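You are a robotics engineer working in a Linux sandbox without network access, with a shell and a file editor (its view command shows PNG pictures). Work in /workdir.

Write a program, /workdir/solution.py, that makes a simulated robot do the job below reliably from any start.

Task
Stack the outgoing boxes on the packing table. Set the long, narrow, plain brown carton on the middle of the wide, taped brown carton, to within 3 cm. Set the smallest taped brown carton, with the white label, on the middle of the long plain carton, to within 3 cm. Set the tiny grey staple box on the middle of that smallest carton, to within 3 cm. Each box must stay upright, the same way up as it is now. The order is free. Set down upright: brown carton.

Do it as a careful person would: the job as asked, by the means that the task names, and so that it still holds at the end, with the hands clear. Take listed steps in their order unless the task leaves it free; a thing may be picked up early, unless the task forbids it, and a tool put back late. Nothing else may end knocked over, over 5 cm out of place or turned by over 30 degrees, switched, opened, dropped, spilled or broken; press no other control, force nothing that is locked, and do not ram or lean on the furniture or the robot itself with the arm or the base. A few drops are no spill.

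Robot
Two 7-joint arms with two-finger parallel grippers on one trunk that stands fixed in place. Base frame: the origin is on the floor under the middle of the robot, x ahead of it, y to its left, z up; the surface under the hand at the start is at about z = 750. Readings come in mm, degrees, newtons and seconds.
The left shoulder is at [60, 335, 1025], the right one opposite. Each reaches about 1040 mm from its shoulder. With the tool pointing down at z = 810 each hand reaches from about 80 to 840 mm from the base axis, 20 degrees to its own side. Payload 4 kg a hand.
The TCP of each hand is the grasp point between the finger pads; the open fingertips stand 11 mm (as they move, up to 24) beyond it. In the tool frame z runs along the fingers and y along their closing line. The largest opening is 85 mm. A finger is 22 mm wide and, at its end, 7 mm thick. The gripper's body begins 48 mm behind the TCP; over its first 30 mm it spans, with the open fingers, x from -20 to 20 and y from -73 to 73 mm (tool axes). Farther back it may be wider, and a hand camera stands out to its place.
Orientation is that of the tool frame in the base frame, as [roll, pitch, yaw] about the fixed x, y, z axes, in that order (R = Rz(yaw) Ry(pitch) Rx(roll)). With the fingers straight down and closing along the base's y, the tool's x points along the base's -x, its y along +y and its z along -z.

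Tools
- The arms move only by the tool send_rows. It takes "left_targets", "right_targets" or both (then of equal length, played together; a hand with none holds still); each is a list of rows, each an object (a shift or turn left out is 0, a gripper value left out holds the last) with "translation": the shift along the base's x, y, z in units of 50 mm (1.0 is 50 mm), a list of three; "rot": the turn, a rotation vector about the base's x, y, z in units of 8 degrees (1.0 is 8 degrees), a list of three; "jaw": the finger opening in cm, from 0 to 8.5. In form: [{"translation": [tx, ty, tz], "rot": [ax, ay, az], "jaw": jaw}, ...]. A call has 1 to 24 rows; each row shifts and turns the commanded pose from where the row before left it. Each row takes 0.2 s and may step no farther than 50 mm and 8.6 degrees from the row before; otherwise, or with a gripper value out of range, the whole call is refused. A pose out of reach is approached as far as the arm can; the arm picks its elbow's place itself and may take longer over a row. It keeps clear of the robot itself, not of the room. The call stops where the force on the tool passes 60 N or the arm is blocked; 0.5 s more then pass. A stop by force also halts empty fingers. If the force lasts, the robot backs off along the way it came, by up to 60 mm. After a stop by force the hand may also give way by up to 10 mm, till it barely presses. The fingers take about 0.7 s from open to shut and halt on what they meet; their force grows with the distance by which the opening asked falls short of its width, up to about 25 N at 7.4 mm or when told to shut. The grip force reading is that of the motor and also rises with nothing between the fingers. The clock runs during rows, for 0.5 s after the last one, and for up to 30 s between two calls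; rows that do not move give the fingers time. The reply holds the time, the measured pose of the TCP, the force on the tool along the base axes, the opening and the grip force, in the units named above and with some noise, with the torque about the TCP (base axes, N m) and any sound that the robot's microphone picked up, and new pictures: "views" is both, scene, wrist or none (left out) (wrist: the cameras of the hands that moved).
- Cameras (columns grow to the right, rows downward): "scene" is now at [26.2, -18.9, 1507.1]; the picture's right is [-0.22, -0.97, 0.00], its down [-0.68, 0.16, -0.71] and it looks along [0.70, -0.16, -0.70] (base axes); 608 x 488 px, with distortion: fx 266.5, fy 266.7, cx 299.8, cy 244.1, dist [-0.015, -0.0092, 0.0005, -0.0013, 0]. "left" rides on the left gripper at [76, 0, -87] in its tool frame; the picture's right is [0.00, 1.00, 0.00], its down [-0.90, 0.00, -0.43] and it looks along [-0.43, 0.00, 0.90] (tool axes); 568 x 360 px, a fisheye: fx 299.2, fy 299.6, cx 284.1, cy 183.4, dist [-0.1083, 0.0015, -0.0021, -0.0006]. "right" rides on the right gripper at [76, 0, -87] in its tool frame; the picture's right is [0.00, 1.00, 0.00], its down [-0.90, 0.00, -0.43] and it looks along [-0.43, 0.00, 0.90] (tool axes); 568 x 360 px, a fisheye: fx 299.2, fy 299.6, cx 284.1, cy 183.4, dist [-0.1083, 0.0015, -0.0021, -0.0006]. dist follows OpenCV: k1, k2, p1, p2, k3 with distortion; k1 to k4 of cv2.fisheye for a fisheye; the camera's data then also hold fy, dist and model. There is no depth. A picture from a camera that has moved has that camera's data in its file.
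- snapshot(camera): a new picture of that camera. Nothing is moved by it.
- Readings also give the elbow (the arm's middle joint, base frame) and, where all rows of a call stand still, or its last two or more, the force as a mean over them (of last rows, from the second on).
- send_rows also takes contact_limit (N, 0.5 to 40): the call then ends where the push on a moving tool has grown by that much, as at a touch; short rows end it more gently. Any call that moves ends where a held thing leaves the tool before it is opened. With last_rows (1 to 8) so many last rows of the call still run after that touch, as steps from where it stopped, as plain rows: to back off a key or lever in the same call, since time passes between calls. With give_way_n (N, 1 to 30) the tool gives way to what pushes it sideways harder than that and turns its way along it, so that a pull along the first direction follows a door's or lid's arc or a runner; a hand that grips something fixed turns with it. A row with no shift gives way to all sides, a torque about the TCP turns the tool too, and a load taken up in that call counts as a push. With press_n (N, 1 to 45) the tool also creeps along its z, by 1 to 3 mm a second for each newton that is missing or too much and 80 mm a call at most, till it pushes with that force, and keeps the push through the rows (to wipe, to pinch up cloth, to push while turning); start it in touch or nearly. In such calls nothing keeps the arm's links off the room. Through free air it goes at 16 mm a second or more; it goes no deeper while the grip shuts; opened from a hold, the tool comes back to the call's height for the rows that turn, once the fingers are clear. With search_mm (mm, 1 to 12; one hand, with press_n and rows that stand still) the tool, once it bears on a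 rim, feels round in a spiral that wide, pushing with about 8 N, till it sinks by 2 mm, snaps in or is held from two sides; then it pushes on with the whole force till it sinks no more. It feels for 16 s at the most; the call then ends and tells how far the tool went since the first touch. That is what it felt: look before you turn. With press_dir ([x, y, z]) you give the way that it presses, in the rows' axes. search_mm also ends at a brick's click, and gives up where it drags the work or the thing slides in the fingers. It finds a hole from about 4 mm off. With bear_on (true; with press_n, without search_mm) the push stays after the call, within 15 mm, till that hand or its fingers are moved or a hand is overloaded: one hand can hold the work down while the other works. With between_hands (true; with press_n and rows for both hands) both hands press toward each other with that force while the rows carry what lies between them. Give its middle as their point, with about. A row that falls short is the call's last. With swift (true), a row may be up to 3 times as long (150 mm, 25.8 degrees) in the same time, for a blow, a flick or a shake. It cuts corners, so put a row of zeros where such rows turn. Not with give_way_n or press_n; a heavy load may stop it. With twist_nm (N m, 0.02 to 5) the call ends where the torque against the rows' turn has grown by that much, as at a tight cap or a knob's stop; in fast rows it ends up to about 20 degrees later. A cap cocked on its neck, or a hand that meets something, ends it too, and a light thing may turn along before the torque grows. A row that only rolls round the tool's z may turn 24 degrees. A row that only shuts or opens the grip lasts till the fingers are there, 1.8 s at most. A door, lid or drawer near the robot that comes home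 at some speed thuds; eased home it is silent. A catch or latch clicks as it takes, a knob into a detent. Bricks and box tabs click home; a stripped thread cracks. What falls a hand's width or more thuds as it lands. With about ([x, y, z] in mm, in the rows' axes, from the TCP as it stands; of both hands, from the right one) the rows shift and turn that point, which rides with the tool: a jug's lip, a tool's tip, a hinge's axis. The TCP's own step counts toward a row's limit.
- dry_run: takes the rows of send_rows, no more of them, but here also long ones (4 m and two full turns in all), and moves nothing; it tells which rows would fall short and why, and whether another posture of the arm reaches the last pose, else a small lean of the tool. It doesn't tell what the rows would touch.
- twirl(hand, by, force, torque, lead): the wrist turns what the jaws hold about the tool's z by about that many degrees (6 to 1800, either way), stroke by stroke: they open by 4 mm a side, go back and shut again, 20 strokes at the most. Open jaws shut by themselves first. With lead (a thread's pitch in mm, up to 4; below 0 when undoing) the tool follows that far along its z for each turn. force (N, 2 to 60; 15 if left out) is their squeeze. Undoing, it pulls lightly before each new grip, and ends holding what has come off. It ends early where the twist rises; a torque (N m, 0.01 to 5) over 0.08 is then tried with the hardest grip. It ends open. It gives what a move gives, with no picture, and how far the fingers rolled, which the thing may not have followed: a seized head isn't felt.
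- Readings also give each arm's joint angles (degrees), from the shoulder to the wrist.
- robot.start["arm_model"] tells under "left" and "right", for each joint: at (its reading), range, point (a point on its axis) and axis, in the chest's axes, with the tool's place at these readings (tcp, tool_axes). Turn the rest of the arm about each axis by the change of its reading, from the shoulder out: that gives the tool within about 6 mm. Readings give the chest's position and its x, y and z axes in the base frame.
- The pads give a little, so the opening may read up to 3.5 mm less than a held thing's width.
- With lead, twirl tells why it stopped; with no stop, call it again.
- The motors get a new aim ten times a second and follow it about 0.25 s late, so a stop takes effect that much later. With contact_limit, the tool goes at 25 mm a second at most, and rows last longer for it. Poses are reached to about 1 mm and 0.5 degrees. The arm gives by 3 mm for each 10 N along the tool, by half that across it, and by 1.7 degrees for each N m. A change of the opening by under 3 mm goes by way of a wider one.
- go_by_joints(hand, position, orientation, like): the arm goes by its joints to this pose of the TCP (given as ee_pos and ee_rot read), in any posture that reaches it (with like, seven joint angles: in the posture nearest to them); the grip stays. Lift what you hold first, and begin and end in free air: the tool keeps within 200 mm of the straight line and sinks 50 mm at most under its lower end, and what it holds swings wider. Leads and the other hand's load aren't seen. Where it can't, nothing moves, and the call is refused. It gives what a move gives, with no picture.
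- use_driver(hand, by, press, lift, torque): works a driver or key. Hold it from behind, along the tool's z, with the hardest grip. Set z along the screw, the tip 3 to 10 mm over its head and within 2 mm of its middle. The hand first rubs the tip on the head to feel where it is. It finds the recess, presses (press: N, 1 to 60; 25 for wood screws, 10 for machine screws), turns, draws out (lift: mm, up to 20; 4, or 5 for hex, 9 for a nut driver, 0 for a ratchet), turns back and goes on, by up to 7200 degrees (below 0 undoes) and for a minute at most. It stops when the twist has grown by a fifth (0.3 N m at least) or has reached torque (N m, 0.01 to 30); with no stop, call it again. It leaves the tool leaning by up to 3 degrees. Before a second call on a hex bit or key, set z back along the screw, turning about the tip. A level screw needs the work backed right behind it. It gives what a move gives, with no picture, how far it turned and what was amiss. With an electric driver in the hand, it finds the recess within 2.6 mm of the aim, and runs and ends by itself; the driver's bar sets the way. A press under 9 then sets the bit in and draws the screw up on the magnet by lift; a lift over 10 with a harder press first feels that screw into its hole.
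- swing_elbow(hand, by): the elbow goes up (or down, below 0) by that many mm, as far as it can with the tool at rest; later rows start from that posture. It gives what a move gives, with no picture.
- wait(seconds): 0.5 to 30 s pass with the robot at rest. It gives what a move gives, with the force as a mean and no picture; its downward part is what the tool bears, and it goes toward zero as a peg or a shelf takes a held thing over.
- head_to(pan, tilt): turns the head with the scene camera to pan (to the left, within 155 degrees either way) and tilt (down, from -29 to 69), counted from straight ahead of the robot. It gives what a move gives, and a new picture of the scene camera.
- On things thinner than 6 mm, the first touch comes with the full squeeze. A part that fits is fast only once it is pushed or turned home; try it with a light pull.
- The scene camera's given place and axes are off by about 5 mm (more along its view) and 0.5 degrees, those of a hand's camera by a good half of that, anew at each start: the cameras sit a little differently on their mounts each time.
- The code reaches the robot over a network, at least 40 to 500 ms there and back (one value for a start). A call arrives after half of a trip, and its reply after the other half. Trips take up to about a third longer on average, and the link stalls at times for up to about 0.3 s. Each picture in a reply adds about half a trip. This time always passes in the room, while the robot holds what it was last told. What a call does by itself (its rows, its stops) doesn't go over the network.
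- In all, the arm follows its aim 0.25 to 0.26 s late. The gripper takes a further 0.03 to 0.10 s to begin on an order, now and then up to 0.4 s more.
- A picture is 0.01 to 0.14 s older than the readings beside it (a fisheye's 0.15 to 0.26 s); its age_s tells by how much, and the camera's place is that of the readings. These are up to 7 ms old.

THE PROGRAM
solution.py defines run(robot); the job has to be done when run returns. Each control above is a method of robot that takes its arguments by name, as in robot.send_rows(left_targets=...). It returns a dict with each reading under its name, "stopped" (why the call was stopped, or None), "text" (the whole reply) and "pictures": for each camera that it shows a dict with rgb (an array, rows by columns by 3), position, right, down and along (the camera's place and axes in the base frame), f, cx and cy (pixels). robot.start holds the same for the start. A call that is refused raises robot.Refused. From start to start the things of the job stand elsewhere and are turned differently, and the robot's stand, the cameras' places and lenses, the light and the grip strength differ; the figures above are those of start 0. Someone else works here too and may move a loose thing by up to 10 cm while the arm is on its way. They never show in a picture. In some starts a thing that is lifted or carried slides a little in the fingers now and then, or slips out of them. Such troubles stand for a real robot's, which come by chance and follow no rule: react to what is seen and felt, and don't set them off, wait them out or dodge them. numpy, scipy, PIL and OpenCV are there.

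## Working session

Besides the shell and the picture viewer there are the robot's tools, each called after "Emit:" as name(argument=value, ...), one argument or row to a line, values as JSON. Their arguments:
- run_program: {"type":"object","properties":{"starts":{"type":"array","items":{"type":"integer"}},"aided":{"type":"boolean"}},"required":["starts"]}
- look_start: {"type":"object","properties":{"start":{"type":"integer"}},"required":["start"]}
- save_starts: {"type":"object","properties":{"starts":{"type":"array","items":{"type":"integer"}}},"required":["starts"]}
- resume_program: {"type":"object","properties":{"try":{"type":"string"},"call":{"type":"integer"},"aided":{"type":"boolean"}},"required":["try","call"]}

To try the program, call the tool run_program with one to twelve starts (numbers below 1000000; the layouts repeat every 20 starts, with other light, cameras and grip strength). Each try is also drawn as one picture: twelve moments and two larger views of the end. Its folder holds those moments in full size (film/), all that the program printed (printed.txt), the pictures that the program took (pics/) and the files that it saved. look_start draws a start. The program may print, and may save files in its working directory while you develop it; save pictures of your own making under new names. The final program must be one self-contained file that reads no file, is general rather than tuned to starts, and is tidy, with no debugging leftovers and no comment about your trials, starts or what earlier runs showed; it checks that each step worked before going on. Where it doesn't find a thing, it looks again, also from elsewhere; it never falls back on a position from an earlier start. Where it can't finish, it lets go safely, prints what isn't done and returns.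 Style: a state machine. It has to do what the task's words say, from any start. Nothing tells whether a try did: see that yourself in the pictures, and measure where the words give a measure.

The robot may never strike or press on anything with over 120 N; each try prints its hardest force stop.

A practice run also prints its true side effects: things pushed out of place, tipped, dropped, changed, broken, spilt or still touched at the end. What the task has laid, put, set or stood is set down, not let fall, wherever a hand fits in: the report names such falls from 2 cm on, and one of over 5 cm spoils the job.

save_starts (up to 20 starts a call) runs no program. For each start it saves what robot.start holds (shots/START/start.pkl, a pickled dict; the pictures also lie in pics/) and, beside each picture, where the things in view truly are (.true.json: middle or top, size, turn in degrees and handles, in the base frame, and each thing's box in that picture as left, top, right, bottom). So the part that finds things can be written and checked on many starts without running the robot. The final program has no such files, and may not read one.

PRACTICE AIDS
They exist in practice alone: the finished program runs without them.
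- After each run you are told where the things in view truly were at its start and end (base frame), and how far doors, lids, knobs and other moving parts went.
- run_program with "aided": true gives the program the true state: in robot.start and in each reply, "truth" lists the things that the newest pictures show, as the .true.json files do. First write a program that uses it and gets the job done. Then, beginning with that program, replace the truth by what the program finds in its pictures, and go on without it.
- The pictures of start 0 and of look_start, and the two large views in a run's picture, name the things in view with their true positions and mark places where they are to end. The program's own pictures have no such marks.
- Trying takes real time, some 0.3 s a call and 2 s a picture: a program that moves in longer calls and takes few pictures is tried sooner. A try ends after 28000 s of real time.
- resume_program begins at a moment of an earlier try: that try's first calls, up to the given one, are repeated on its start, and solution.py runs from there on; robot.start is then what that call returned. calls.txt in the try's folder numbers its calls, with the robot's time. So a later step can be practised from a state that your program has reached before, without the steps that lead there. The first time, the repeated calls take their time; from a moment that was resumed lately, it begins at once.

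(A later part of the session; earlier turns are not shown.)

```bash
cd /workdir; ls; ls dev runs; cat dev/build.sh; cat dev/a_geometry.py dev/b_arm.py
```

```text
dev
pics
runs
shots
show_truth.py
solution.py
start0
dev:
a_geometry.py
b_arm.py
base.py
build.sh
c_vision.py
common.py
d_plan.py
e_hand.py
events.py
f_aided.py
f_job.py
g_log.py
kin.py
mont.py
show.py
t1.py
t2.py
t3.py
t4.py
t5.py
t6.py
t7.py
v1.py
v2.py
v3.py
v4.py
v5.py
v5s.py
v6.py
v7.py
v7s.py
v8.py
v8s.py
v9.py

runs:
002_start0
003_start0
004_start0
004_start14
004_start9
005_start1
005_start10
005_start11
005_start12
005_start14
005_start2
005_start3
005_start4
005_start5
005_start6
005_start7
005_start8
006_start14
007_start14
008_start11
008_start13
009_start0
009_start12
009_start14
009_start15
009_start16
009_start17
009_start18
009_start19
009_start3
009_start6
009_start7
009_start9
010_start1
010_start10
010_start12
010_start14
010_start17
010_start19
010_start2
010_start4
010_start5
010_start7
010_start8
010_start9
011_start23
011_start26
011_start27
011_start28
011_start29
011_start33
011_start34
011_start35
011_start36
011_start37
011_start39
011_start54
cd /workdir/dev; cat a_geometry.py b_arm.py c_vision.py d_plan.py e_hand.py f_job.py > ../solution.py
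[ "$1" = final ] || cat g_log.py >> ../solution.py
cd ..; python3 -c "import ast;ast.parse(open('solution.py').read())"; wc -l solution.py
"""Stack the outgoing boxes: long carton on wide carton, small carton on that, staple box on top."""

from dataclasses import dataclass, replace
from enum import Enum, auto
from functools import lru_cache

import cv2
import numpy as np
from scipy.spatial.transform import Rotation

TABLE = 750.0
UP = np.array([0.0, 0.0, 1.0])
HANDS = ("left", "right")
SIZES = {
    "wide": (190.0, 130.0, 95.0),
    "long": (205.0, 100.0, 114.0),
    "small": (120.0, 70.0, 60.0),
    "staple": (40.0, 30.0, 18.0),
}
WALL = 3.0
GRIP_FORCE = {"long": 25.0, "small": 18.0, "staple": 25.0}
CORNERS = np.array([[x, y, z] for x in (-1, 1) for y in (-1, 1) for z in (-1, 1)], float)


# ---------------------------------------------------------------- geometry

def turn(axis, degrees):
    """Rotation matrix (or a batch of them) about a unit axis."""
    return Rotation.from_rotvec(np.multiply.outer(np.radians(degrees), axis)).as_matrix()


def turn_between(start, end):
    """Rotation vector, in radians, that takes one orientation to another."""
    return Rotation.from_matrix(end @ np.swapaxes(start, -1, -2)).as_rotvec()


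def unit(vector):
    return vector / np.maximum(np.linalg.norm(vector, axis=-1, keepdims=True), 1e-9)


def apply(rot, vector):
    return (rot @ np.asarray(vector, float)[..., None])[..., 0]


def tool_axes(closing, pointing):
    """Tool orientation from its closing line and the direction of its fingers."""
    return np.stack([np.cross(closing, pointing), closing, pointing], axis=-1)


def is_larger(name, other):
    """Whether one box belongs lower in the stack than another."""
    return list(SIZES).index(name) < list(SIZES).index(other)


@dataclass
class Box:
    """A box in the base frame. The long carton's open end is at its own -x."""
    name: str
    pos: np.ndarray
    rot: np.ndarray

    @property
    def half(self):
        return np.array(SIZES[self.name]) / 2

    @property
    def half_height(self):
        return float(np.abs(self.rot[2]) @ self.half)

    @property
    def top(self):
        return self.pos[2] + self.half_height

    @property
    def foot(self):
        return self.pos[2] - self.half_height

    @property
    def yaw(self):
        return float(np.degrees(np.arctan2(self.rot[1, 0], self.rot[0, 0])))

    def stands_on(self, other):
        return abs(self.foot - other.top) < 8 and other.distance(np.r_[self.pos[:2], other.pos[2]]) < 0

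    def distance(self, points):
        """Signed distance of points from the box's surface."""
        over = np.abs((points - self.pos) @ self.rot) - self.half
        return np.linalg.norm(np.maximum(over, 0), axis=-1) + np.minimum(over.max(-1), 0)


# ---------------------------------------------------------------- arm model

def tip_reach(opening):
    """How far the fingertips stand beyond the TCP at this opening."""
    return 24.3 - 0.0025 * (opening - 12.0) ** 2


FINGER_BALLS = 12


def hand_balls(opening):
    """Balls (x, y, z, radius) in the tool frame that fill the hand; the fingertips come first."""
    tip, side = tip_reach(opening), opening / 2
    balls = [(x, s * (side + 4), tip - z, 4) for s in (-1, 1) for x in (-7, 7) for z in (4, 16, 28)]
    for s in (-1, 1):
        balls += [(0, s * (side + 12), tip - 44, 16), (0, s * (side + 14), tip - 60, 19)]
        balls += [(0, s * y, z, 24) for y in (14, 36, 55) for z in (-66, -86)]
        balls += [(55, s * 28, -160, 26)]
    balls += [(0, 0, -108, 45), (82, 0, -100, 26), (55, 0, -115, 24)]
    balls += [(0, 0, z, 47) for z in (-140, -180, -220, -265, -310)]
    return np.array(balls, float)


class Arm:
    """Kinematics of one arm, for whole batches of postures."""

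    def __init__(self, model, chest, chest_axes):
        axes = np.array(chest_axes, float)
        self.at = np.array(model["at"], float)
        self.low, self.high = np.array(model["range"], float).T
        self.points = np.array(model["point"]) @ axes + chest
        self.axes = unit(np.array(model["axis"]) @ axes)
        self.tcp = np.array(model["tcp"]) @ axes + chest
        self.tool = Rotation.from_matrix((np.array(model["tool_axes"]) @ axes).T).as_matrix()
        self.shoulder = self.points[1]

    def forward(self, joints):
        """TCP positions, tool orientations, and every joint's point and axis."""
        joints = np.atleast_2d(joints)
        rot, shift = np.tile(np.eye(3), (len(joints), 1, 1)), np.zeros((len(joints), 3))
        points, axes = np.empty((2, len(joints), 7, 3))
        for j in range(7):
            points[:, j], axes[:, j] = rot @ self.points[j] + shift, rot @ self.axes[j]
            rot = rot @ turn(self.axes[j], joints[:, j] - self.at[j])
            shift = points[:, j] - rot @ self.points[j]
        return rot @ self.tcp + shift, rot @ self.tool, points, axes

    def solve(self, joints, pos, rot, rounds):
        """Least joint motion towards tool poses, as the robot moves; gives joints and miss in mm."""
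        joints, lever = np.array(np.atleast_2d(joints), float), 300.0
        for _ in range(rounds):
            at, facing, points, axes = self.forward(joints)
            error = np.hstack([(pos - at) / lever, turn_between(facing, rot)])
            jac = np.concatenate([np.cross(axes, at[:, None] - points) / lever, axes], axis=2)
            normal = jac.transpose(0, 2, 1) @ jac + 1e-3 * np.eye(6)
            step = (jac @ np.linalg.solve(normal, error[..., None]))[..., 0]
            joints += np.degrees(step / np.maximum(1, np.abs(step).max(1, keepdims=True) / 0.3))
        return joints, np.linalg.norm(error, axis=1) * lever

    def postures(self, pos, rot, swivel):
        """Elbow-up postures for tool poses, the upper arm swung sideways by about `swivel`."""
        reach = pos - 310 * rot[..., 2] - self.shoulder
        bearing = np.degrees(np.arctan2(reach[:, 1], reach[:, 0]))
        span = np.clip(np.linalg.norm(reach, axis=1), 200, 730)
        bend = np.arccos((span ** 2 - 421 ** 2 - 314 ** 2) / (2 * 421 * 314))
        rise = np.arcsin(np.clip(reach[:, 2] / span, -1, 1)) + np.arcsin(314 * np.sin(bend) / span)
        joints = np.zeros((len(pos), 7))
        joints[:, 0] = (bearing + swivel) * np.sign(self.axes[0, 2])
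        joints[:, 1], joints[:, 3], joints[:, 5] = 90 - np.degrees(rise), np.degrees(bend), 60
        facing, _, axes = self.forward(joints)[1:]
        joints[:, 6] = np.degrees((turn_between(facing, rot) * axes[:, 6]).sum(1))
        joints, miss = self.solve(joints, pos, rot, 20)
        return (joints + 180) % 360 - 180, miss

    def slack(self, joints):
        """Degrees left to the nearest joint limit, or to the stretched-out arm."""
        to_limit = np.minimum(joints - self.low, self.high - joints).min(1)
        return np.minimum(to_limit, (joints[:, 3] - 12) / 2)

    def balls(self, joints, opening):
        """Centres and radii of balls that fill the hand and the arm."""
        pos, rot, points, _ = self.forward(joints)
        hand = hand_balls(opening)
        share = np.linspace(0, 1, 7)[:-1, None]
        limbs = [points[:, a, None] + share * (points[:, a + 2] - points[:, a])[:, None] for a in (1, 3)]
        centres = np.concatenate([pos[:, None] + hand[:, :3] @ rot.transpose(0, 2, 1), *limbs], axis=1)
        return centres, np.r_[hand[:, 3], np.full(2 * len(share), 52.0)]
```

```bash
cd /workdir; cat dev/c_vision.py
```

```text
# ---------------------------------------------------------------- vision

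FAIR_FIT, GOOD_FIT = 0.30, 0.41


@lru_cache
def outline(size, count):
    """Points along a box's twelve edges, with each edge's direction and its two face normals."""
    eye, half = np.eye(3), np.array(size) / 2
    rows = [(half * (share * eye[a] + s * eye[a - 1] + t * eye[a - 2]), eye[a], s * eye[a - 1], t * eye[a - 2])
            for a in range(3) for s in (-1, 1) for t in (-1, 1)
            for share in np.linspace(-1, 1, 2 * count + 1)[1::2]]
    return np.array(rows, np.float32).transpose(1, 0, 2)


def ramp(value, zero, one):
    return np.clip((value - zero) / (one - zero), 0, 1)


class View:
    """One picture: its camera model, its colours, and what the robot itself hides in it."""

    def __init__(self, picture, on_hand, robot_balls):
        self.position = np.array(picture["position"], np.float32)
        self.axes = np.array([picture[key] for key in ("right", "down", "along")], np.float32).T
        self.focal = np.array([picture["f"], picture.get("fy", picture["f"])], np.float32)
        self.centre = np.array([picture["cx"], picture["cy"]], np.float32)
        self.dist = np.array(picture.get("dist", np.zeros(5)), np.float32)
        self.fisheye = picture.get("model") == "fisheye"
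        self.on_hand = on_hand
        rgb = cv2.GaussianBlur(picture["rgb"].astype(np.float32), (0, 0), 0.6)
        self.clear_range = self.measure_clear_range(rgb.shape[:2], *robot_balls)
        self.tones, self.likeness = (part.astype(np.float32) for part in self.describe(rgb))

    def project(self, points):
        x, y, z = np.moveaxis((points - self.position) @ self.axes, -1, 0)
        if self.fisheye:
            radius = np.hypot(x, y) + 1e-6
            angle = np.minimum(np.arctan2(radius, z), 1.5)
            scale = angle * np.polyval(np.r_[self.dist[3::-1], 1], angle ** 2) / radius
            x, y = x * scale, y * scale
        else:
            k1, k2, p1, p2, k3 = self.dist
            x, y = (np.clip(part / np.maximum(z, 1e-3), -1.6, 1.6) for part in (x, y))
            r2 = x * x + y * y
            scale = 1 + r2 * (k1 + r2 * (k2 + r2 * k3))
            x, y = (x * scale + 2 * p1 * x * y + p2 * (r2 + 2 * x * x),
                    y * scale + 2 * p2 * x * y + p1 * (r2 + 2 * y * y))
        return (np.stack([x, y], axis=-1) * self.focal + self.centre).astype(np.float32)

    def measure_clear_range(self, shape, centres, radii):
        """For each pixel, how far the camera sees before the robot is in the way."""
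        rows, columns = np.mgrid[2:shape[0]:4, 2:shape[1]:4]
        pixels = np.stack([columns, rows], axis=-1).reshape(-1, 1, 2).astype(np.float64)
        (fx, fy), (cx, cy) = self.focal, self.centre
        matrix = np.array([[fx, 0, cx], [0, fy, cy], [0, 0, 1]], float)
        undistort = cv2.fisheye.undistortPoints if self.fisheye else cv2.undistortPoints
        flat = undistort(pixels, matrix, self.dist.astype(float))[:, 0]
        rays = unit(np.c_[flat, np.ones(len(flat))]) @ self.axes.T
        offsets = centres - self.position
        ranges = np.linalg.norm(offsets, axis=1)
        radii = radii + 3 + ranges * 0.008
        along = rays @ offsets.T
        hit = (along > 0) & (ranges ** 2 - along ** 2 < radii ** 2) & (ranges > radii + 22)
        clear = np.where(hit, ranges, 1e4).min(1)
        if self.fisheye:
            clear[np.linalg.norm(pixels[:, 0] - self.centre, axis=1) > 0.92 * fx] = 0
        return cv2.resize(clear.reshape(rows.shape).astype(np.float32), shape[::-1], interpolation=cv2.INTER_NEAREST)

    def describe(self, rgb):
        """Per pixel: brightness, warmth and being table or card; and likeness to brown card and the grey box."""
        red, green, blue = np.moveaxis(np.log(rgb + 12), -1, 0)
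        warmth, tint = red - blue, red - green
        table = np.mgrid[350:950:10, -450:600:10, TABLE:TABLE + 1].reshape(3, 1, -1).T
        spots = self.sample(np.dstack([green, warmth, tint]), table)[self.in_sight(table, ())]
        plain = spots[(np.abs(spots[:, 1] + 0.1) < 0.25) & (np.abs(spots[:, 2]) < 0.2) & (spots[:, 0] > 4.2)]
        white = np.array([5.1, -0.1, -0.05])
        if len(plain) > 20:
            white = np.median(plain[plain[:, 0] >= np.median(plain[:, 0])], axis=0)
        spots = spots - white
        card = spots[(spots[:, 1] > 0.28) & (spots[:, 2] > 0) & (spots[:, 2] < 0.3), 1]
        light, warmth, tint = green - white[0], warmth - white[1], tint - white[2]
        share = warmth / (np.median(card) if len(card) > 40 else 0.55)
        brown = ramp(share, 0.45, 0.7) * ramp(tint, 0.55, 0.35) * ramp(tint, -0.1, 0.0)
        neutral = ramp(np.abs(tint - 0.02), 0.22, 0.12)
        grey = neutral * ramp(share - 0.3 * light, 0.1, 0.3) * ramp(share, 0.8, 0.6)
        grey *= ramp(light, 0.0, -0.12) * ramp(light, -1.9, -1.4)
        bare = neutral * ramp(share, 0.35, 0.15) * ramp(light, -0.8, -0.45)
        return np.dstack([light, warmth, np.maximum(bare, brown)]), np.dstack([brown, grey])

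    def sample(self, image, points):
        return cv2.remap(image, self.project(points), None, cv2.INTER_LINEAR)

    def in_sight(self, points, boxes):
        """Which points lie in the picture, with neither the robot nor one of the boxes before them."""
        rays = points - self.position
        clear = self.sample(self.clear_range, points) > np.linalg.norm(rays, axis=-1)
        for box in boxes:
            eye, way = (self.position - box.pos) @ box.rot, rays @ box.rot.astype(np.float32) + 1e-6
            middle, spread = -eye / way, (box.half + [1.5, 1.5, -1.5]) / np.abs(way)
            enter, leave = (middle - spread).max(-1), (middle + spread).min(-1)
            clear &= (enter > leave) | (enter > 1) | (leave < 0)
        return clear

    def error(self, pos):
        """How far off, in mm, the camera's mount may make a thing at this place look."""
        distance = np.linalg.norm(pos - self.position)
        return 1.5 + 0.006 * distance if self.on_hand else 5 + 0.008 * distance

    def support(self, name, pos, rot, others, band):
        """For poses of a box: the share of its outline that the picture bears out, and the share in sight.

        An edge is borne out where the box's colour lies `band` mm inside it and another as far outside.
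        """
        points, runs, face, other_face = (part @ rot.astype(np.float32).transpose(0, 2, 1)
                                          for part in outline(SIZES[name], 3 if band > 4 else 7))
        length = np.repeat(SIZES[name], points.shape[1] // 3)
        points = points + pos[:, None].astype(np.float32)
        ranges = np.linalg.norm(points - self.position, axis=-1, keepdims=True)
        rays = (points - self.position) / ranges
        facing = ((face * rays).sum(-1) < 0).astype(int) + ((other_face * rays).sum(-1) < 0)
        across = np.cross(runs, rays)
        weight = np.array([0, 1, 0.4])[facing] * np.linalg.norm(across, axis=-1) * length
        weight /= weight.sum(1, keepdims=True) + 1e-6
        across = unit(across) * np.sign((across * (face + other_face)).sum(-1, keepdims=True))
        pixel = ranges / self.focal[0]
        reach = np.maximum(band, 1.3 * pixel)
        inside, outside = (self.sample(self.tones, points + side * reach * across) for side in (-1, 1))
        contrast = np.linalg.norm((inside - outside)[..., :2], axis=-1)
        colour = self.sample(self.likeness, points - (reach + pixel) * across)[..., int(name == "staple")]
        if name == "staple":
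            around = self.sample(self.tones, points + (reach + 2 * pixel) * across)[..., 2]
            colour *= np.where(facing == 1, around, 1)
        weight *= self.in_sight(points, others)
        return (weight * (0.15 + 0.85 * colour) * contrast / (contrast + 0.15)).sum(1), weight.sum(1)


def match(views, name, pos, rot, others, band):
    """How well poses of a box agree with the pictures, from 0 to 1."""
    borne_out, in_sight = np.sum([view.support(name, pos, rot, others, band) for view in views], axis=0)
    return borne_out / (in_sight + 0.1)


def refine(views, box, others, steps, lift=False):
    """Shifts and turns a box, in ever finer steps, to where it fits the pictures best."""
    start, arm = box.pos, np.linalg.norm(box.half[:2])
    moves = np.stack(np.meshgrid(*[(0, -1, 1)] * 3, (0, -1, 1) if lift else (0,)), axis=-1).reshape(-1, 4)
    for step in steps:
        for _ in range(6):
            pos = box.pos + step * moves[:, [0, 1, 3]]
            rot = turn(UP, np.degrees(step * moves[:, 2] / arm)) @ box.rot
            scores = match(views, box.name, pos, rot, others, 1.4 * step)
            scores -= (((pos - start) / [150, 150, 40]) ** 2).sum(1)
            best = scores.argmax()
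            box = Box(box.name, pos[best], rot[best])
            if best == 0:
                break
    return box


@dataclass
class Sighting:
    """A box as measured: how well it fits, how much of it shows, and how far off it may be."""
    box: Box
    quality: float = 0.0
    in_sight: float = 0.0
    error: float = np.inf

    @property
    def score(self):
        return self.quality * self.in_sight / (self.in_sight + 0.3)


def measure(views, box, others):
    """Fits a box to each picture by itself and merges the fits, each by what its camera can tell."""
    fits, certainty, pull = [], 1e-9 * np.eye(3), np.zeros(3)
    for view in views:
        if view.support(box.name, box.pos[None], box.rot[None], others, 2)[1][0] < 0.25:
            continue
        pixel = np.linalg.norm(box.pos - view.position) / view.focal[0]
        fit = refine([view], box, others, [step for step in (5, 2.5, 1.2, 0.6) if step > 0.3 * pixel], lift=True)
        borne_out, in_sight = np.ravel(view.support(box.name, fit.pos[None], fit.rot[None], others, 1.5))
        quality, error = borne_out / (in_sight + 0.03), np.hypot(view.error(box.pos), 0.5 * pixel)
        ray = unit(box.pos - view.position)
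        level = ray * [1, 1, 0]
        trust = (in_sight / error) ** 2 * min(quality / 0.6, 1) ** 4
        weight = trust * (np.diag([1, 1, 0.03 + ray[2] ** 2]) - 0.95 * np.outer(level, level))
        certainty = certainty + weight
        pull += weight @ np.r_[fit.pos[:2] - box.pos[:2], turn_between(box.rot, fit.rot)[2]]
        fits.append((quality, in_sight, in_sight / error + 1e-9))
    if not fits:
        return Sighting(box)
    x, y, swing = np.linalg.solve(certainty, pull)
    quality, in_sight, weight = np.array(fits).T
    return Sighting(Box(box.name, box.pos + [x, y, 0], turn(UP, np.degrees(swing)) @ box.rot),
                    np.average(quality, weights=weight), in_sight.sum(),
                    np.sqrt(np.trace(np.linalg.inv(certainty)[:2, :2])))


def likely_places(views, name, half, others, pitch, around):
    """Places on the table, or on a larger box, that show the colour of this box in all pictures."""
    colour = int(name == "staple")
    grid = np.mgrid[280:1000:pitch, -560:700:pitch, 0:1].reshape(3, -1).T + 0.0
    if around is not None:
        grid = grid[np.linalg.norm(grid[:, :2] - around[:2], axis=1) < 140]
    places = [grid + UP * (TABLE + half[2])]
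    for base in others:
        if is_larger(base.name, name):
            places.append(grid[base.distance(grid + UP * base.pos[2]) < 0] + UP * (base.top + half[2]))
    places = np.concatenate(places)
    for other in others:
        places = places[other.distance(places) > half.min() - 6]
    if len(places):
        places = places[sum(view.sample(view.likeness, places[:, None])[:, 0, colour] for view in views) > 0.3]
    if not len(places):
        return places
    probes = places[:, None] + CORNERS * half.min() * 0.5
    alike = seen = 0
    for view in views:
        visible = view.in_sight(probes, others)
        alike = alike + (view.sample(view.likeness, probes)[..., colour] * visible).sum(1)
        seen = seen + visible.sum(1)
    likeness = alike / (seen + 2)
    chosen = np.argsort(-likeness)[:700 if around is None else 200]
    return places[chosen[likeness[chosen] > 0.3]]


def search(views, name, others, around=None, side=np.eye(3)):
    """Sightings of a box, lying on the given side, near a place or anywhere on the table."""
    pitch, twist = (6, 20) if name == "staple" else (12, 12)
    places = likely_places(views, name, np.abs(side) @ SIZES[name] / 2, others, pitch, around)
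    if not len(places):
        return []
    turns = turn(UP, np.arange(0, 180, twist)) @ side
    scores = np.array([match(views, name, places, np.broadcast_to(rot, (len(places), 3, 3)), others, 0.75 * pitch)
                       for rot in turns])
    best, found = scores.max(0), []
    while len(found) < 3 and best.max() > max(0.25, 0.75 * scores.max()):
        index = best.argmax()
        box = refine(views, Box(name, places[index], turns[scores[:, index].argmax()]), others, (pitch / 2,))
        found.append(measure(views, box, others))
        best[np.linalg.norm(places - places[index], axis=1) < 2.5 * pitch] = 0
    return found


def fits_among(box, others):
    """Whether a box can lie there without reaching into a larger one."""
    points = outline(SIZES[box.name], 3)[0] @ box.rot.T + box.pos
    return all(other.distance(points).min() > -10 for other in others if is_larger(other.name, box.name))


def track(views, name, old, others):
    """Finds a box where it was, else nearby, else anywhere."""
    best, bonus = Sighting(old), 0.0
    if old is not None and fits_among((found := measure(views, old, others)).box, others):
        best, bonus = found, 0.04
    for around in ([] if old is None else [old.pos]) + [None]:
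        for found in search(views, name, others, around):
            if found.score > max(best.score + bonus, GOOD_FIT) and fits_among(found.box, others):
                best, bonus = found, 0.0
        if best.score > GOOD_FIT:
            break
    return best
```

```bash
cd /workdir; cat dev/d_plan.py dev/e_hand.py
```

```text
# ---------------------------------------------------------------- planning

CARRY_GAP = {"long": 28.0, "small": 44.0, "staple": 28.0}


@dataclass
class Grasp:
    """A way to hold a box: the tool's pose in the box's own frame (or a batch of these)."""
    offset: np.ndarray
    axes: np.ndarray
    opening: float
    width: float
    standoff: float

    def tool_pose(self, pos, rot, back=0.0):
        facing = rot @ self.axes
        return pos + apply(rot, self.offset) - back * facing[..., 2], facing

    def box_pose(self, pos, rot):
        facing = rot @ np.swapaxes(self.axes, -1, -2)
        return pos - apply(facing, self.offset), facing

    def pick(self, index):
        offset, axes = self.offset.reshape(-1, 3), self.axes.reshape(-1, 3, 3)
        width = np.broadcast_to(self.width, len(offset))
        return replace(self, offset=offset[index], axes=axes[index], width=width[index])


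def wall_grasps(box):
    """The long carton is wider than the jaws: pinch its top wall at the open end."""
    offsets, axes, costs = [], [], []
    for slant in range(-40, 41, 10):
        for closing in (UP, -UP):
            facing = tool_axes(closing, turn(UP, slant)[:, 0])
            offsets.append([16 - box.half[0], 0, box.half[2] - WALL / 2])
            axes.append(facing)
            costs.append(abs(slant) / 30 + facing[0, 0] * 2)
    return Grasp(np.array(offsets), np.array(axes), 42.0, WALL, 95.0), np.array(costs)


def top_grasps(box):
    """Grips from above across a box, the tool leaning about its closing line where reach needs it."""
    tiny = box.name == "staple"
    opening = 62.0 if tiny else 85.0
    offsets, axes, widths, costs = [], [], [], []
    for heading in (0, 90, 180, 270) if tiny else (90, 270):
        width = 2 * box.half[heading // 90 % 2]
        for skew in (0, -11, 11, -22, 22, -33, 33) if tiny else (0,):
            closing = turn(UP, heading + skew)[:, 0]
            for lean in range(-60, 61, 5) if tiny else range(-40, 41, 5):
                pointing = turn(closing, lean) @ -UP
                offset = UP * (box.half[2] - 18)
                if tiny:
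                    lowest = tip_reach(width) * -pointing[2] + 11 * abs(np.sin(np.radians(lean)))
                    offset = UP * (4 + lowest - box.half[2]) - 14 * pointing * [1, 1, 0]
                offsets.append(offset)
                axes.append(tool_axes(closing, pointing))
                widths.append(width)
                costs.append((lean / 30) ** 2 + abs(skew) / 6 + 0.3 * (heading % 180 == 0))
    grasps = Grasp(np.array(offsets), np.array(axes), opening, np.array(widths), 65.0 if tiny else 70.0)
    return grasps, np.array(costs)


def waypoints(start, via, goal):
    """The corners of a way at carrying height, each with the share of the way that lies behind it."""
    start, goal = np.r_[start[:2], via[2]], np.r_[goal[:2], via[2]]
    first, second = np.linalg.norm(via - start), np.linalg.norm(goal - via)
    return [(start, 0.0), *([(via, first / (first + second))] if second > 1 else []), (goal, 1.0)]


class Planner:
    """Chooses grasps and paths for one arm by simulating it among the boxes and the other arm."""

    def __init__(self, arm, boxes, other_arm, margin=5.0):
        self.arm, self.boxes, self.other_arm, self.margin = arm, boxes, other_arm, margin

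    def strain(self, joints, opening, ignore=()):
        """0 for a comfortable posture, growing near limits and obstacles, infinite beyond them."""
        centres, radii = self.arm.balls(joints, opening)
        leeway = np.where(np.arange(len(radii)) < FINGER_BALLS, 3.0, 0.0)
        gap = 3 * (centres[:, FINGER_BALLS:, 2] - radii[FINGER_BALLS:] - TABLE).min(1) - 10
        for box in self.boxes.values():
            if box.name not in ignore:
                gap = np.minimum(gap, (box.distance(centres) - radii + leeway).min(1))
        others, sizes = (part[..., FINGER_BALLS::2, :] for part in (self.other_arm[0], self.other_arm[1][:, None]))
        apart = np.linalg.norm(centres[:, FINGER_BALLS::2, None] - others, axis=-1)
        gap = np.minimum(gap, (apart - sizes[:, 0] - radii[FINGER_BALLS::2, None]).min((1, 2)) - 25)
        slack = self.arm.slack(joints)
        strain = (np.maximum(0, 16 - slack) / 6) ** 2 + (np.maximum(0, 35 - gap) / 12) ** 2
        return np.where((slack < self.margin / 2) | (gap < self.margin), np.inf, strain)

    def follow(self, joints, pos, rot, opening, ignore=()):
        """Simulates straight moves of the tool; gives the end postures and the worst strain."""
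        start, facing, _, _ = self.arm.forward(joints)
        swing = turn_between(facing, rot)
        length = max(np.linalg.norm(pos - start, axis=1).max() / 35, np.linalg.norm(swing, axis=1).max() / 0.2)
        worst = np.zeros(len(start))
        for share in np.linspace(0, 1, int(length) + 2)[1:]:
            between = Rotation.from_rotvec(swing * share).as_matrix() @ facing
            joints, miss = self.arm.solve(joints, start + (pos - start) * share, between, 3)
            worst = np.maximum(worst, np.where(miss > 3, np.inf, self.strain(joints, opening, ignore)))
        return joints, worst

    def safe_height(self):
        """A height of the TCP at which the hand clears every box, even if it sinks on its way."""
        return max(box.top for box in self.boxes.values()) + 110

    def hover_pose(self, pos, rot):
        """The tool drawn up from a pose to the safe height, and back along its lean."""
        rise = np.maximum(self.safe_height() - pos[..., 2], 0)[..., None]
        return pos + rise * (UP - 0.5 * rot[..., 2] * -rot[..., 2:, 2] * [1, 1, 0]), rot

    def routes(self, box, goal, riders):
        """Ways to the goal, each as an extra cost and the point at carrying height that it heads for first.

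        One is straight. The staple box may also go round the cartons, so as not to hang over an edge.
        """
        others = [other for other in self.boxes.values() if other.name not in (box.name, *riders)]
        shares = np.linspace(1, 0, 9 if box.name == "staple" else 1)
        routes = []
        for via in box.pos + np.array([(x, y, 0) for x in shares for y in shares]) * (goal - box.pos):
            way = np.concatenate([np.linspace(box.pos, via, 30), np.linspace(via, goal, 30)]) * [1, 1, 0]
            strides = np.linalg.norm(np.diff(way, axis=0), axis=1)
            foot, exposed = goal[2] - box.half[2], 0.0
            for other in others:
                apart = other.distance(way[1:] + UP * other.pos[2])
                if apart.min() < np.linalg.norm(box.half[:2]) + 15:
                    foot = max(foot, other.top)
                if apart[-1] > 0:
                    exposed += strides @ ramp(apart, 75, 35)
            height = max(foot + CARRY_GAP[box.name] + box.half[2], box.pos[2])
            routes.append((strides.sum() / 200 + (exposed + height) / 60, np.r_[via[:2], height]))
        (straight, above), (least, via) = routes[0], min(routes, key=lambda route: route[0])
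        return [(0.0, via), (straight - least, above)] if least < straight - 0.3 else [(0.0, above)]

    def carries(self, joints, box, grasp, goal, riders):
        """For each posture holding the box, its best way to the goal: cost, turn and point on the way."""
        swings = np.arange(-165, 181, 15)
        count, ignore = len(joints), (box.name, *riders)
        index, turns = np.repeat(np.arange(count), len(swings)), np.tile(swings, count)
        routes, costs = self.routes(box, goal, riders), []
        for extra, via in routes:
            raised, *onward = waypoints(box.pos, via, goal)
            lifted = self.follow(joints, *grasp.tool_pose(raised[0], box.rot), grasp.opening, ignore)
            at, cost = (part[index] for part in lifted)
            for pos, share, back in [(*point, 0) for point in onward] + [(goal, 1, 0), (goal, 1, grasp.standoff)]:
                pose = grasp.pick(index).tool_pose(pos, turn(UP, share * turns) @ box.rot, back)
                at, strain = self.follow(at, *pose, grasp.opening, ignore)
                cost = np.maximum(cost, strain)
            costs.append((cost + extra + np.abs(turns) / 120).reshape(count, -1))
        costs = np.hstack(costs)
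        route, swing = np.divmod(costs.argmin(1), len(swings))
        return costs.min(1), swings[swing], [routes[each][1] for each in route]

    def can_fetch(self, joints, box, grasp, goal, riders):
        """Whether the arm can go on from this posture to take the box and bring it to the goal."""
        joints, descent = self.follow(joints, *grasp.tool_pose(box.pos, box.rot, grasp.standoff), grasp.opening)
        joints, entry = self.follow(joints, *grasp.tool_pose(box.pos, box.rot), grasp.opening, (box.name, *riders))
        return np.isfinite(descent + entry + self.carries(joints, box, grasp, goal, riders)[0]).all()

    def best_grasp(self, box, goal, riders, failed):
        """The cheapest grasp that also reaches the goal: (cost, grasp, posture for hovering)."""
        grasps, costs = wall_grasps(box) if box.name == "long" else top_grasps(box)
        for facing in failed:
            costs += 4 * (np.linalg.norm(turn_between(facing, box.rot @ grasps.axes), axis=1) < 0.25)
        ignore = (box.name, *riders)
        index = np.repeat(np.arange(len(costs)), 3)
        pos, rot = grasps.pick(index).tool_pose(box.pos, box.rot)
        near = np.linalg.norm(pos - 310 * rot[..., 2] - self.arm.shoulder, axis=1) < 733
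        if not near.any():
            return np.inf, None, None
        index, swivel = index[near], np.tile([-25, 0, 25], len(costs))[near]
        joints, miss = self.arm.postures(pos[near], rot[near], swivel)
        strain = np.where(miss > 2, np.inf, self.strain(joints, grasps.opening, ignore))
        ranked = [i for i in np.argsort(strain + costs[index]) if np.isfinite(strain[i])]
        best = np.inf, None, None
        for first in range(0, min(len(ranked), 240), 16):
            chosen = ranked[first:first + 16]
            batch = grasps.pick(index[chosen])
            standoff = batch.tool_pose(box.pos, box.rot, batch.standoff)
            backed, entry = self.follow(joints[chosen], *standoff, batch.opening, ignore)
            hover, descent = self.follow(backed, *self.hover_pose(*standoff), batch.opening)
            total = (costs[index[chosen]] + np.maximum(np.maximum(strain[chosen], entry), descent)
                     + self.carries(joints[chosen], box, batch, goal, riders)[0])
            if total.min() < best[0]:
                best = total.min(), batch.pick(total.argmin()), hover[total.argmin()]
            if best[0] < strain[chosen[-1]] + costs[index[chosen[-1]]] + 1.5 + first / 20:
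                break
        return best



# ---------------------------------------------------------------- the real arms and cameras

class Hand:
    """One arm of the real robot. Both hands share one dict of the newest readings."""

    def __init__(self, robot, side, readings):
        self.robot, self.side, self.readings = robot, side, readings
        self.arm = Arm(readings["arm_model"][side], readings["chest position"], readings["chest axes"])
        self.aim = self.pose
        self.asked = self.held_at = self.opening

    @property
    def pose(self):
        rot = Rotation.from_euler("xyz", self.readings[f"{self.side}_ee_rot"], degrees=True)
        return np.array(self.readings[f"{self.side}_ee_pos"], float), rot.as_matrix()

    @property
    def joints(self):
        return np.array([self.readings[f"{self.side}_joint angles"]], float)

    @property
    def opening(self):
        return float(self.readings[f"{self.side}_opening"])

    @property
    def squeeze(self):
        return float(self.readings[f"{self.side}_grasp_force"])

    def balls(self):
        centres, radii = self.arm.balls(self.joints, self.opening)
        return centres[0], radii

    def is_at(self, pos, rot, within=6.0):
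        at, facing = self.pose
        return np.linalg.norm(at - pos) < within and np.linalg.norm(turn_between(facing, rot)) < within / 100

    def send(self, rows, **options):
        self.readings.update(self.robot.send_rows(**{f"{self.side}_targets": rows}, **options))
        return self.readings["stopped"]

    def glide(self, pos, rot, step=40.0, **options):
        """Moves the tool straight, easing in and out; tells whether it arrived without a stop."""
        start, facing = self.aim
        shift, swing = pos - start, np.degrees(turn_between(facing, rot))
        count = int(max(np.linalg.norm(shift) / step, np.linalg.norm(swing) / min(step / 4, 8))) + 1
        calls = count // 22 + 1
        shares = np.r_[0.3, np.ones(-(-count // calls)), 0.3]
        rows = [{"translation": (shift * share / 50).tolist(), "rot": (swing * share / 8).tolist()}
                for share in shares / shares.sum() / calls]
        stopped = any(self.send(rows, **options) for _ in range(calls))
        arrived = not stopped and self.is_at(pos, rot)
        self.aim = (pos, rot) if arrived else self.pose
        return arrived

    def swing(self, pos, rot, joints):
        """Goes through free air to a pose, in the posture nearest to the given one."""
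        angles = Rotation.from_matrix(rot).as_euler("xyz", degrees=True)
        try:
            self.readings.update(self.robot.go_by_joints(
                hand=self.side, position=pos.tolist(), orientation=angles.tolist(), like=joints.tolist()))
        except self.robot.Refused:
            return False
        arrived = self.is_at(pos, rot)
        self.aim = (pos, rot) if arrived else self.pose
        return arrived

    def look_out(self, pos, heading, lean):
        """Holds the hand at a place, leaning towards a level heading with its camera on top."""
        closing = np.cross(heading, UP)
        rot = tool_axes(closing, turn(closing, lean) @ -UP)
        posture = self.arm.postures(pos[None], rot[None], 20 * np.sign(self.arm.shoulder[1]))[0][0]
        return self.is_at(pos, rot) or self.swing(pos, rot, posture)

    def go_home(self):
        """Takes the hand up beside the work, from where its camera sees the whole table."""
        side = np.sign(self.arm.shoulder[1])
        home = np.array([440, side * 390, 1200])
        for _ in range(5):
            if self.look_out(home, turn(UP, -side * 41)[:, 0], 48):
                break
            pos, rot = self.pose
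            self.glide(pos + (home - pos) * [0.2, 0.2, 0.5], rot, contact_limit=10)

    def jaws(self, opening):
        self.asked = max(float(opening), 0.0)
        self.send([{"jaw": self.asked / 10}])

    def grip(self, width, force):
        """Shuts with about this force, so as not to crush a box; tells whether one of this width is held."""
        self.jaws(width - 3.5)
        if self.asked > 0 and 2 < self.squeeze < 0.85 * force:
            self.jaws(self.opening - (self.opening - self.asked) * force / self.squeeze)
        self.held_at = self.opening
        return self.squeeze > 5 and width - 2 < self.opening < width + 12

    def still_holds(self):
        return self.opening > (self.held_at + self.asked) / 2 or (self.asked > 0 and self.squeeze > 4)


class Scene:
    """What the cameras have shown of the boxes."""

    def __init__(self, robot, hands):
        self.robot, self.hands = robot, hands
        self.boxes, self.errors, self.lost = {}, {}, {}
        self.seen, self.views = set(), []

    def others(self, name):
        return [box for box in self.boxes.values() if box.name != name]

    def riders(self, name):
        """The names of the boxes that stand on this one, directly or not."""
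        direct = [box.name for box in self.others(name) if box.stands_on(self.boxes[name])]
        return direct + [rider for other in direct for rider in self.riders(other)]

    def offset(self, name, base):
        """How far a box stands from the middle of another; infinite if it is not on it."""
        if not {name, base} <= self.boxes.keys() or not self.boxes[name].stands_on(self.boxes[base]):
            return np.inf
        return np.linalg.norm((self.boxes[name].pos - self.boxes[base].pos)[:2])

    def move(self, name, pos, rot):
        """Notes that a box, with all that rides on it, has been moved to this pose."""
        old = self.boxes[name]
        change = rot @ old.rot.T
        for box in [self.boxes[each] for each in (name, *self.riders(name))]:
            self.boxes[box.name] = Box(box.name, pos + change @ (box.pos - old.pos), change @ box.rot)
            self.errors[box.name] = np.inf

    def lose(self, name):
        """Notes that a box is not known to stand anywhere; its last pose is kept as a hint."""
        self.lost[name] = self.boxes.pop(name)

    def last_known(self, name):
        return self.boxes.get(name) or self.lost.get(name)

    def look(self, skip=()):
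        """Takes a picture with each camera and brings the boxes' poses up to date."""
        balls = [np.concatenate(parts) for parts in zip(*(hand.balls() for hand in self.hands))]
        self.views = [View(self.robot.snapshot(camera=camera)["pictures"][camera], camera in HANDS, balls)
                      for camera in ("scene", *HANDS)]
        self.seen = set()
        for name in SIZES:
            if name not in skip:
                self.accept(track(self.views, name, self.last_known(name), self.others(name)))

    def accept(self, found):
        """Takes over a sighting, unless it only confirms a more exact one."""
        if found.score < FAIR_FIT:
            return
        box = found.box
        old = self.last_known(box.name)
        self.seen.add(box.name)
        lengthwise = [0, -1, 0] if old is None else old.rot[:, 0]
        if box.rot[:, 0] @ lengthwise < 0:
            box.rot = turn(UP, 180) @ box.rot
        same = (box.name in self.boxes and np.linalg.norm(box.pos - old.pos) < min(found.error + 2, 12)
                and np.linalg.norm(turn_between(old.rot, box.rot)) < 0.1)
        if not same or found.error < self.errors[box.name]:
            self.boxes[box.name], self.errors[box.name] = box, found.error
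```

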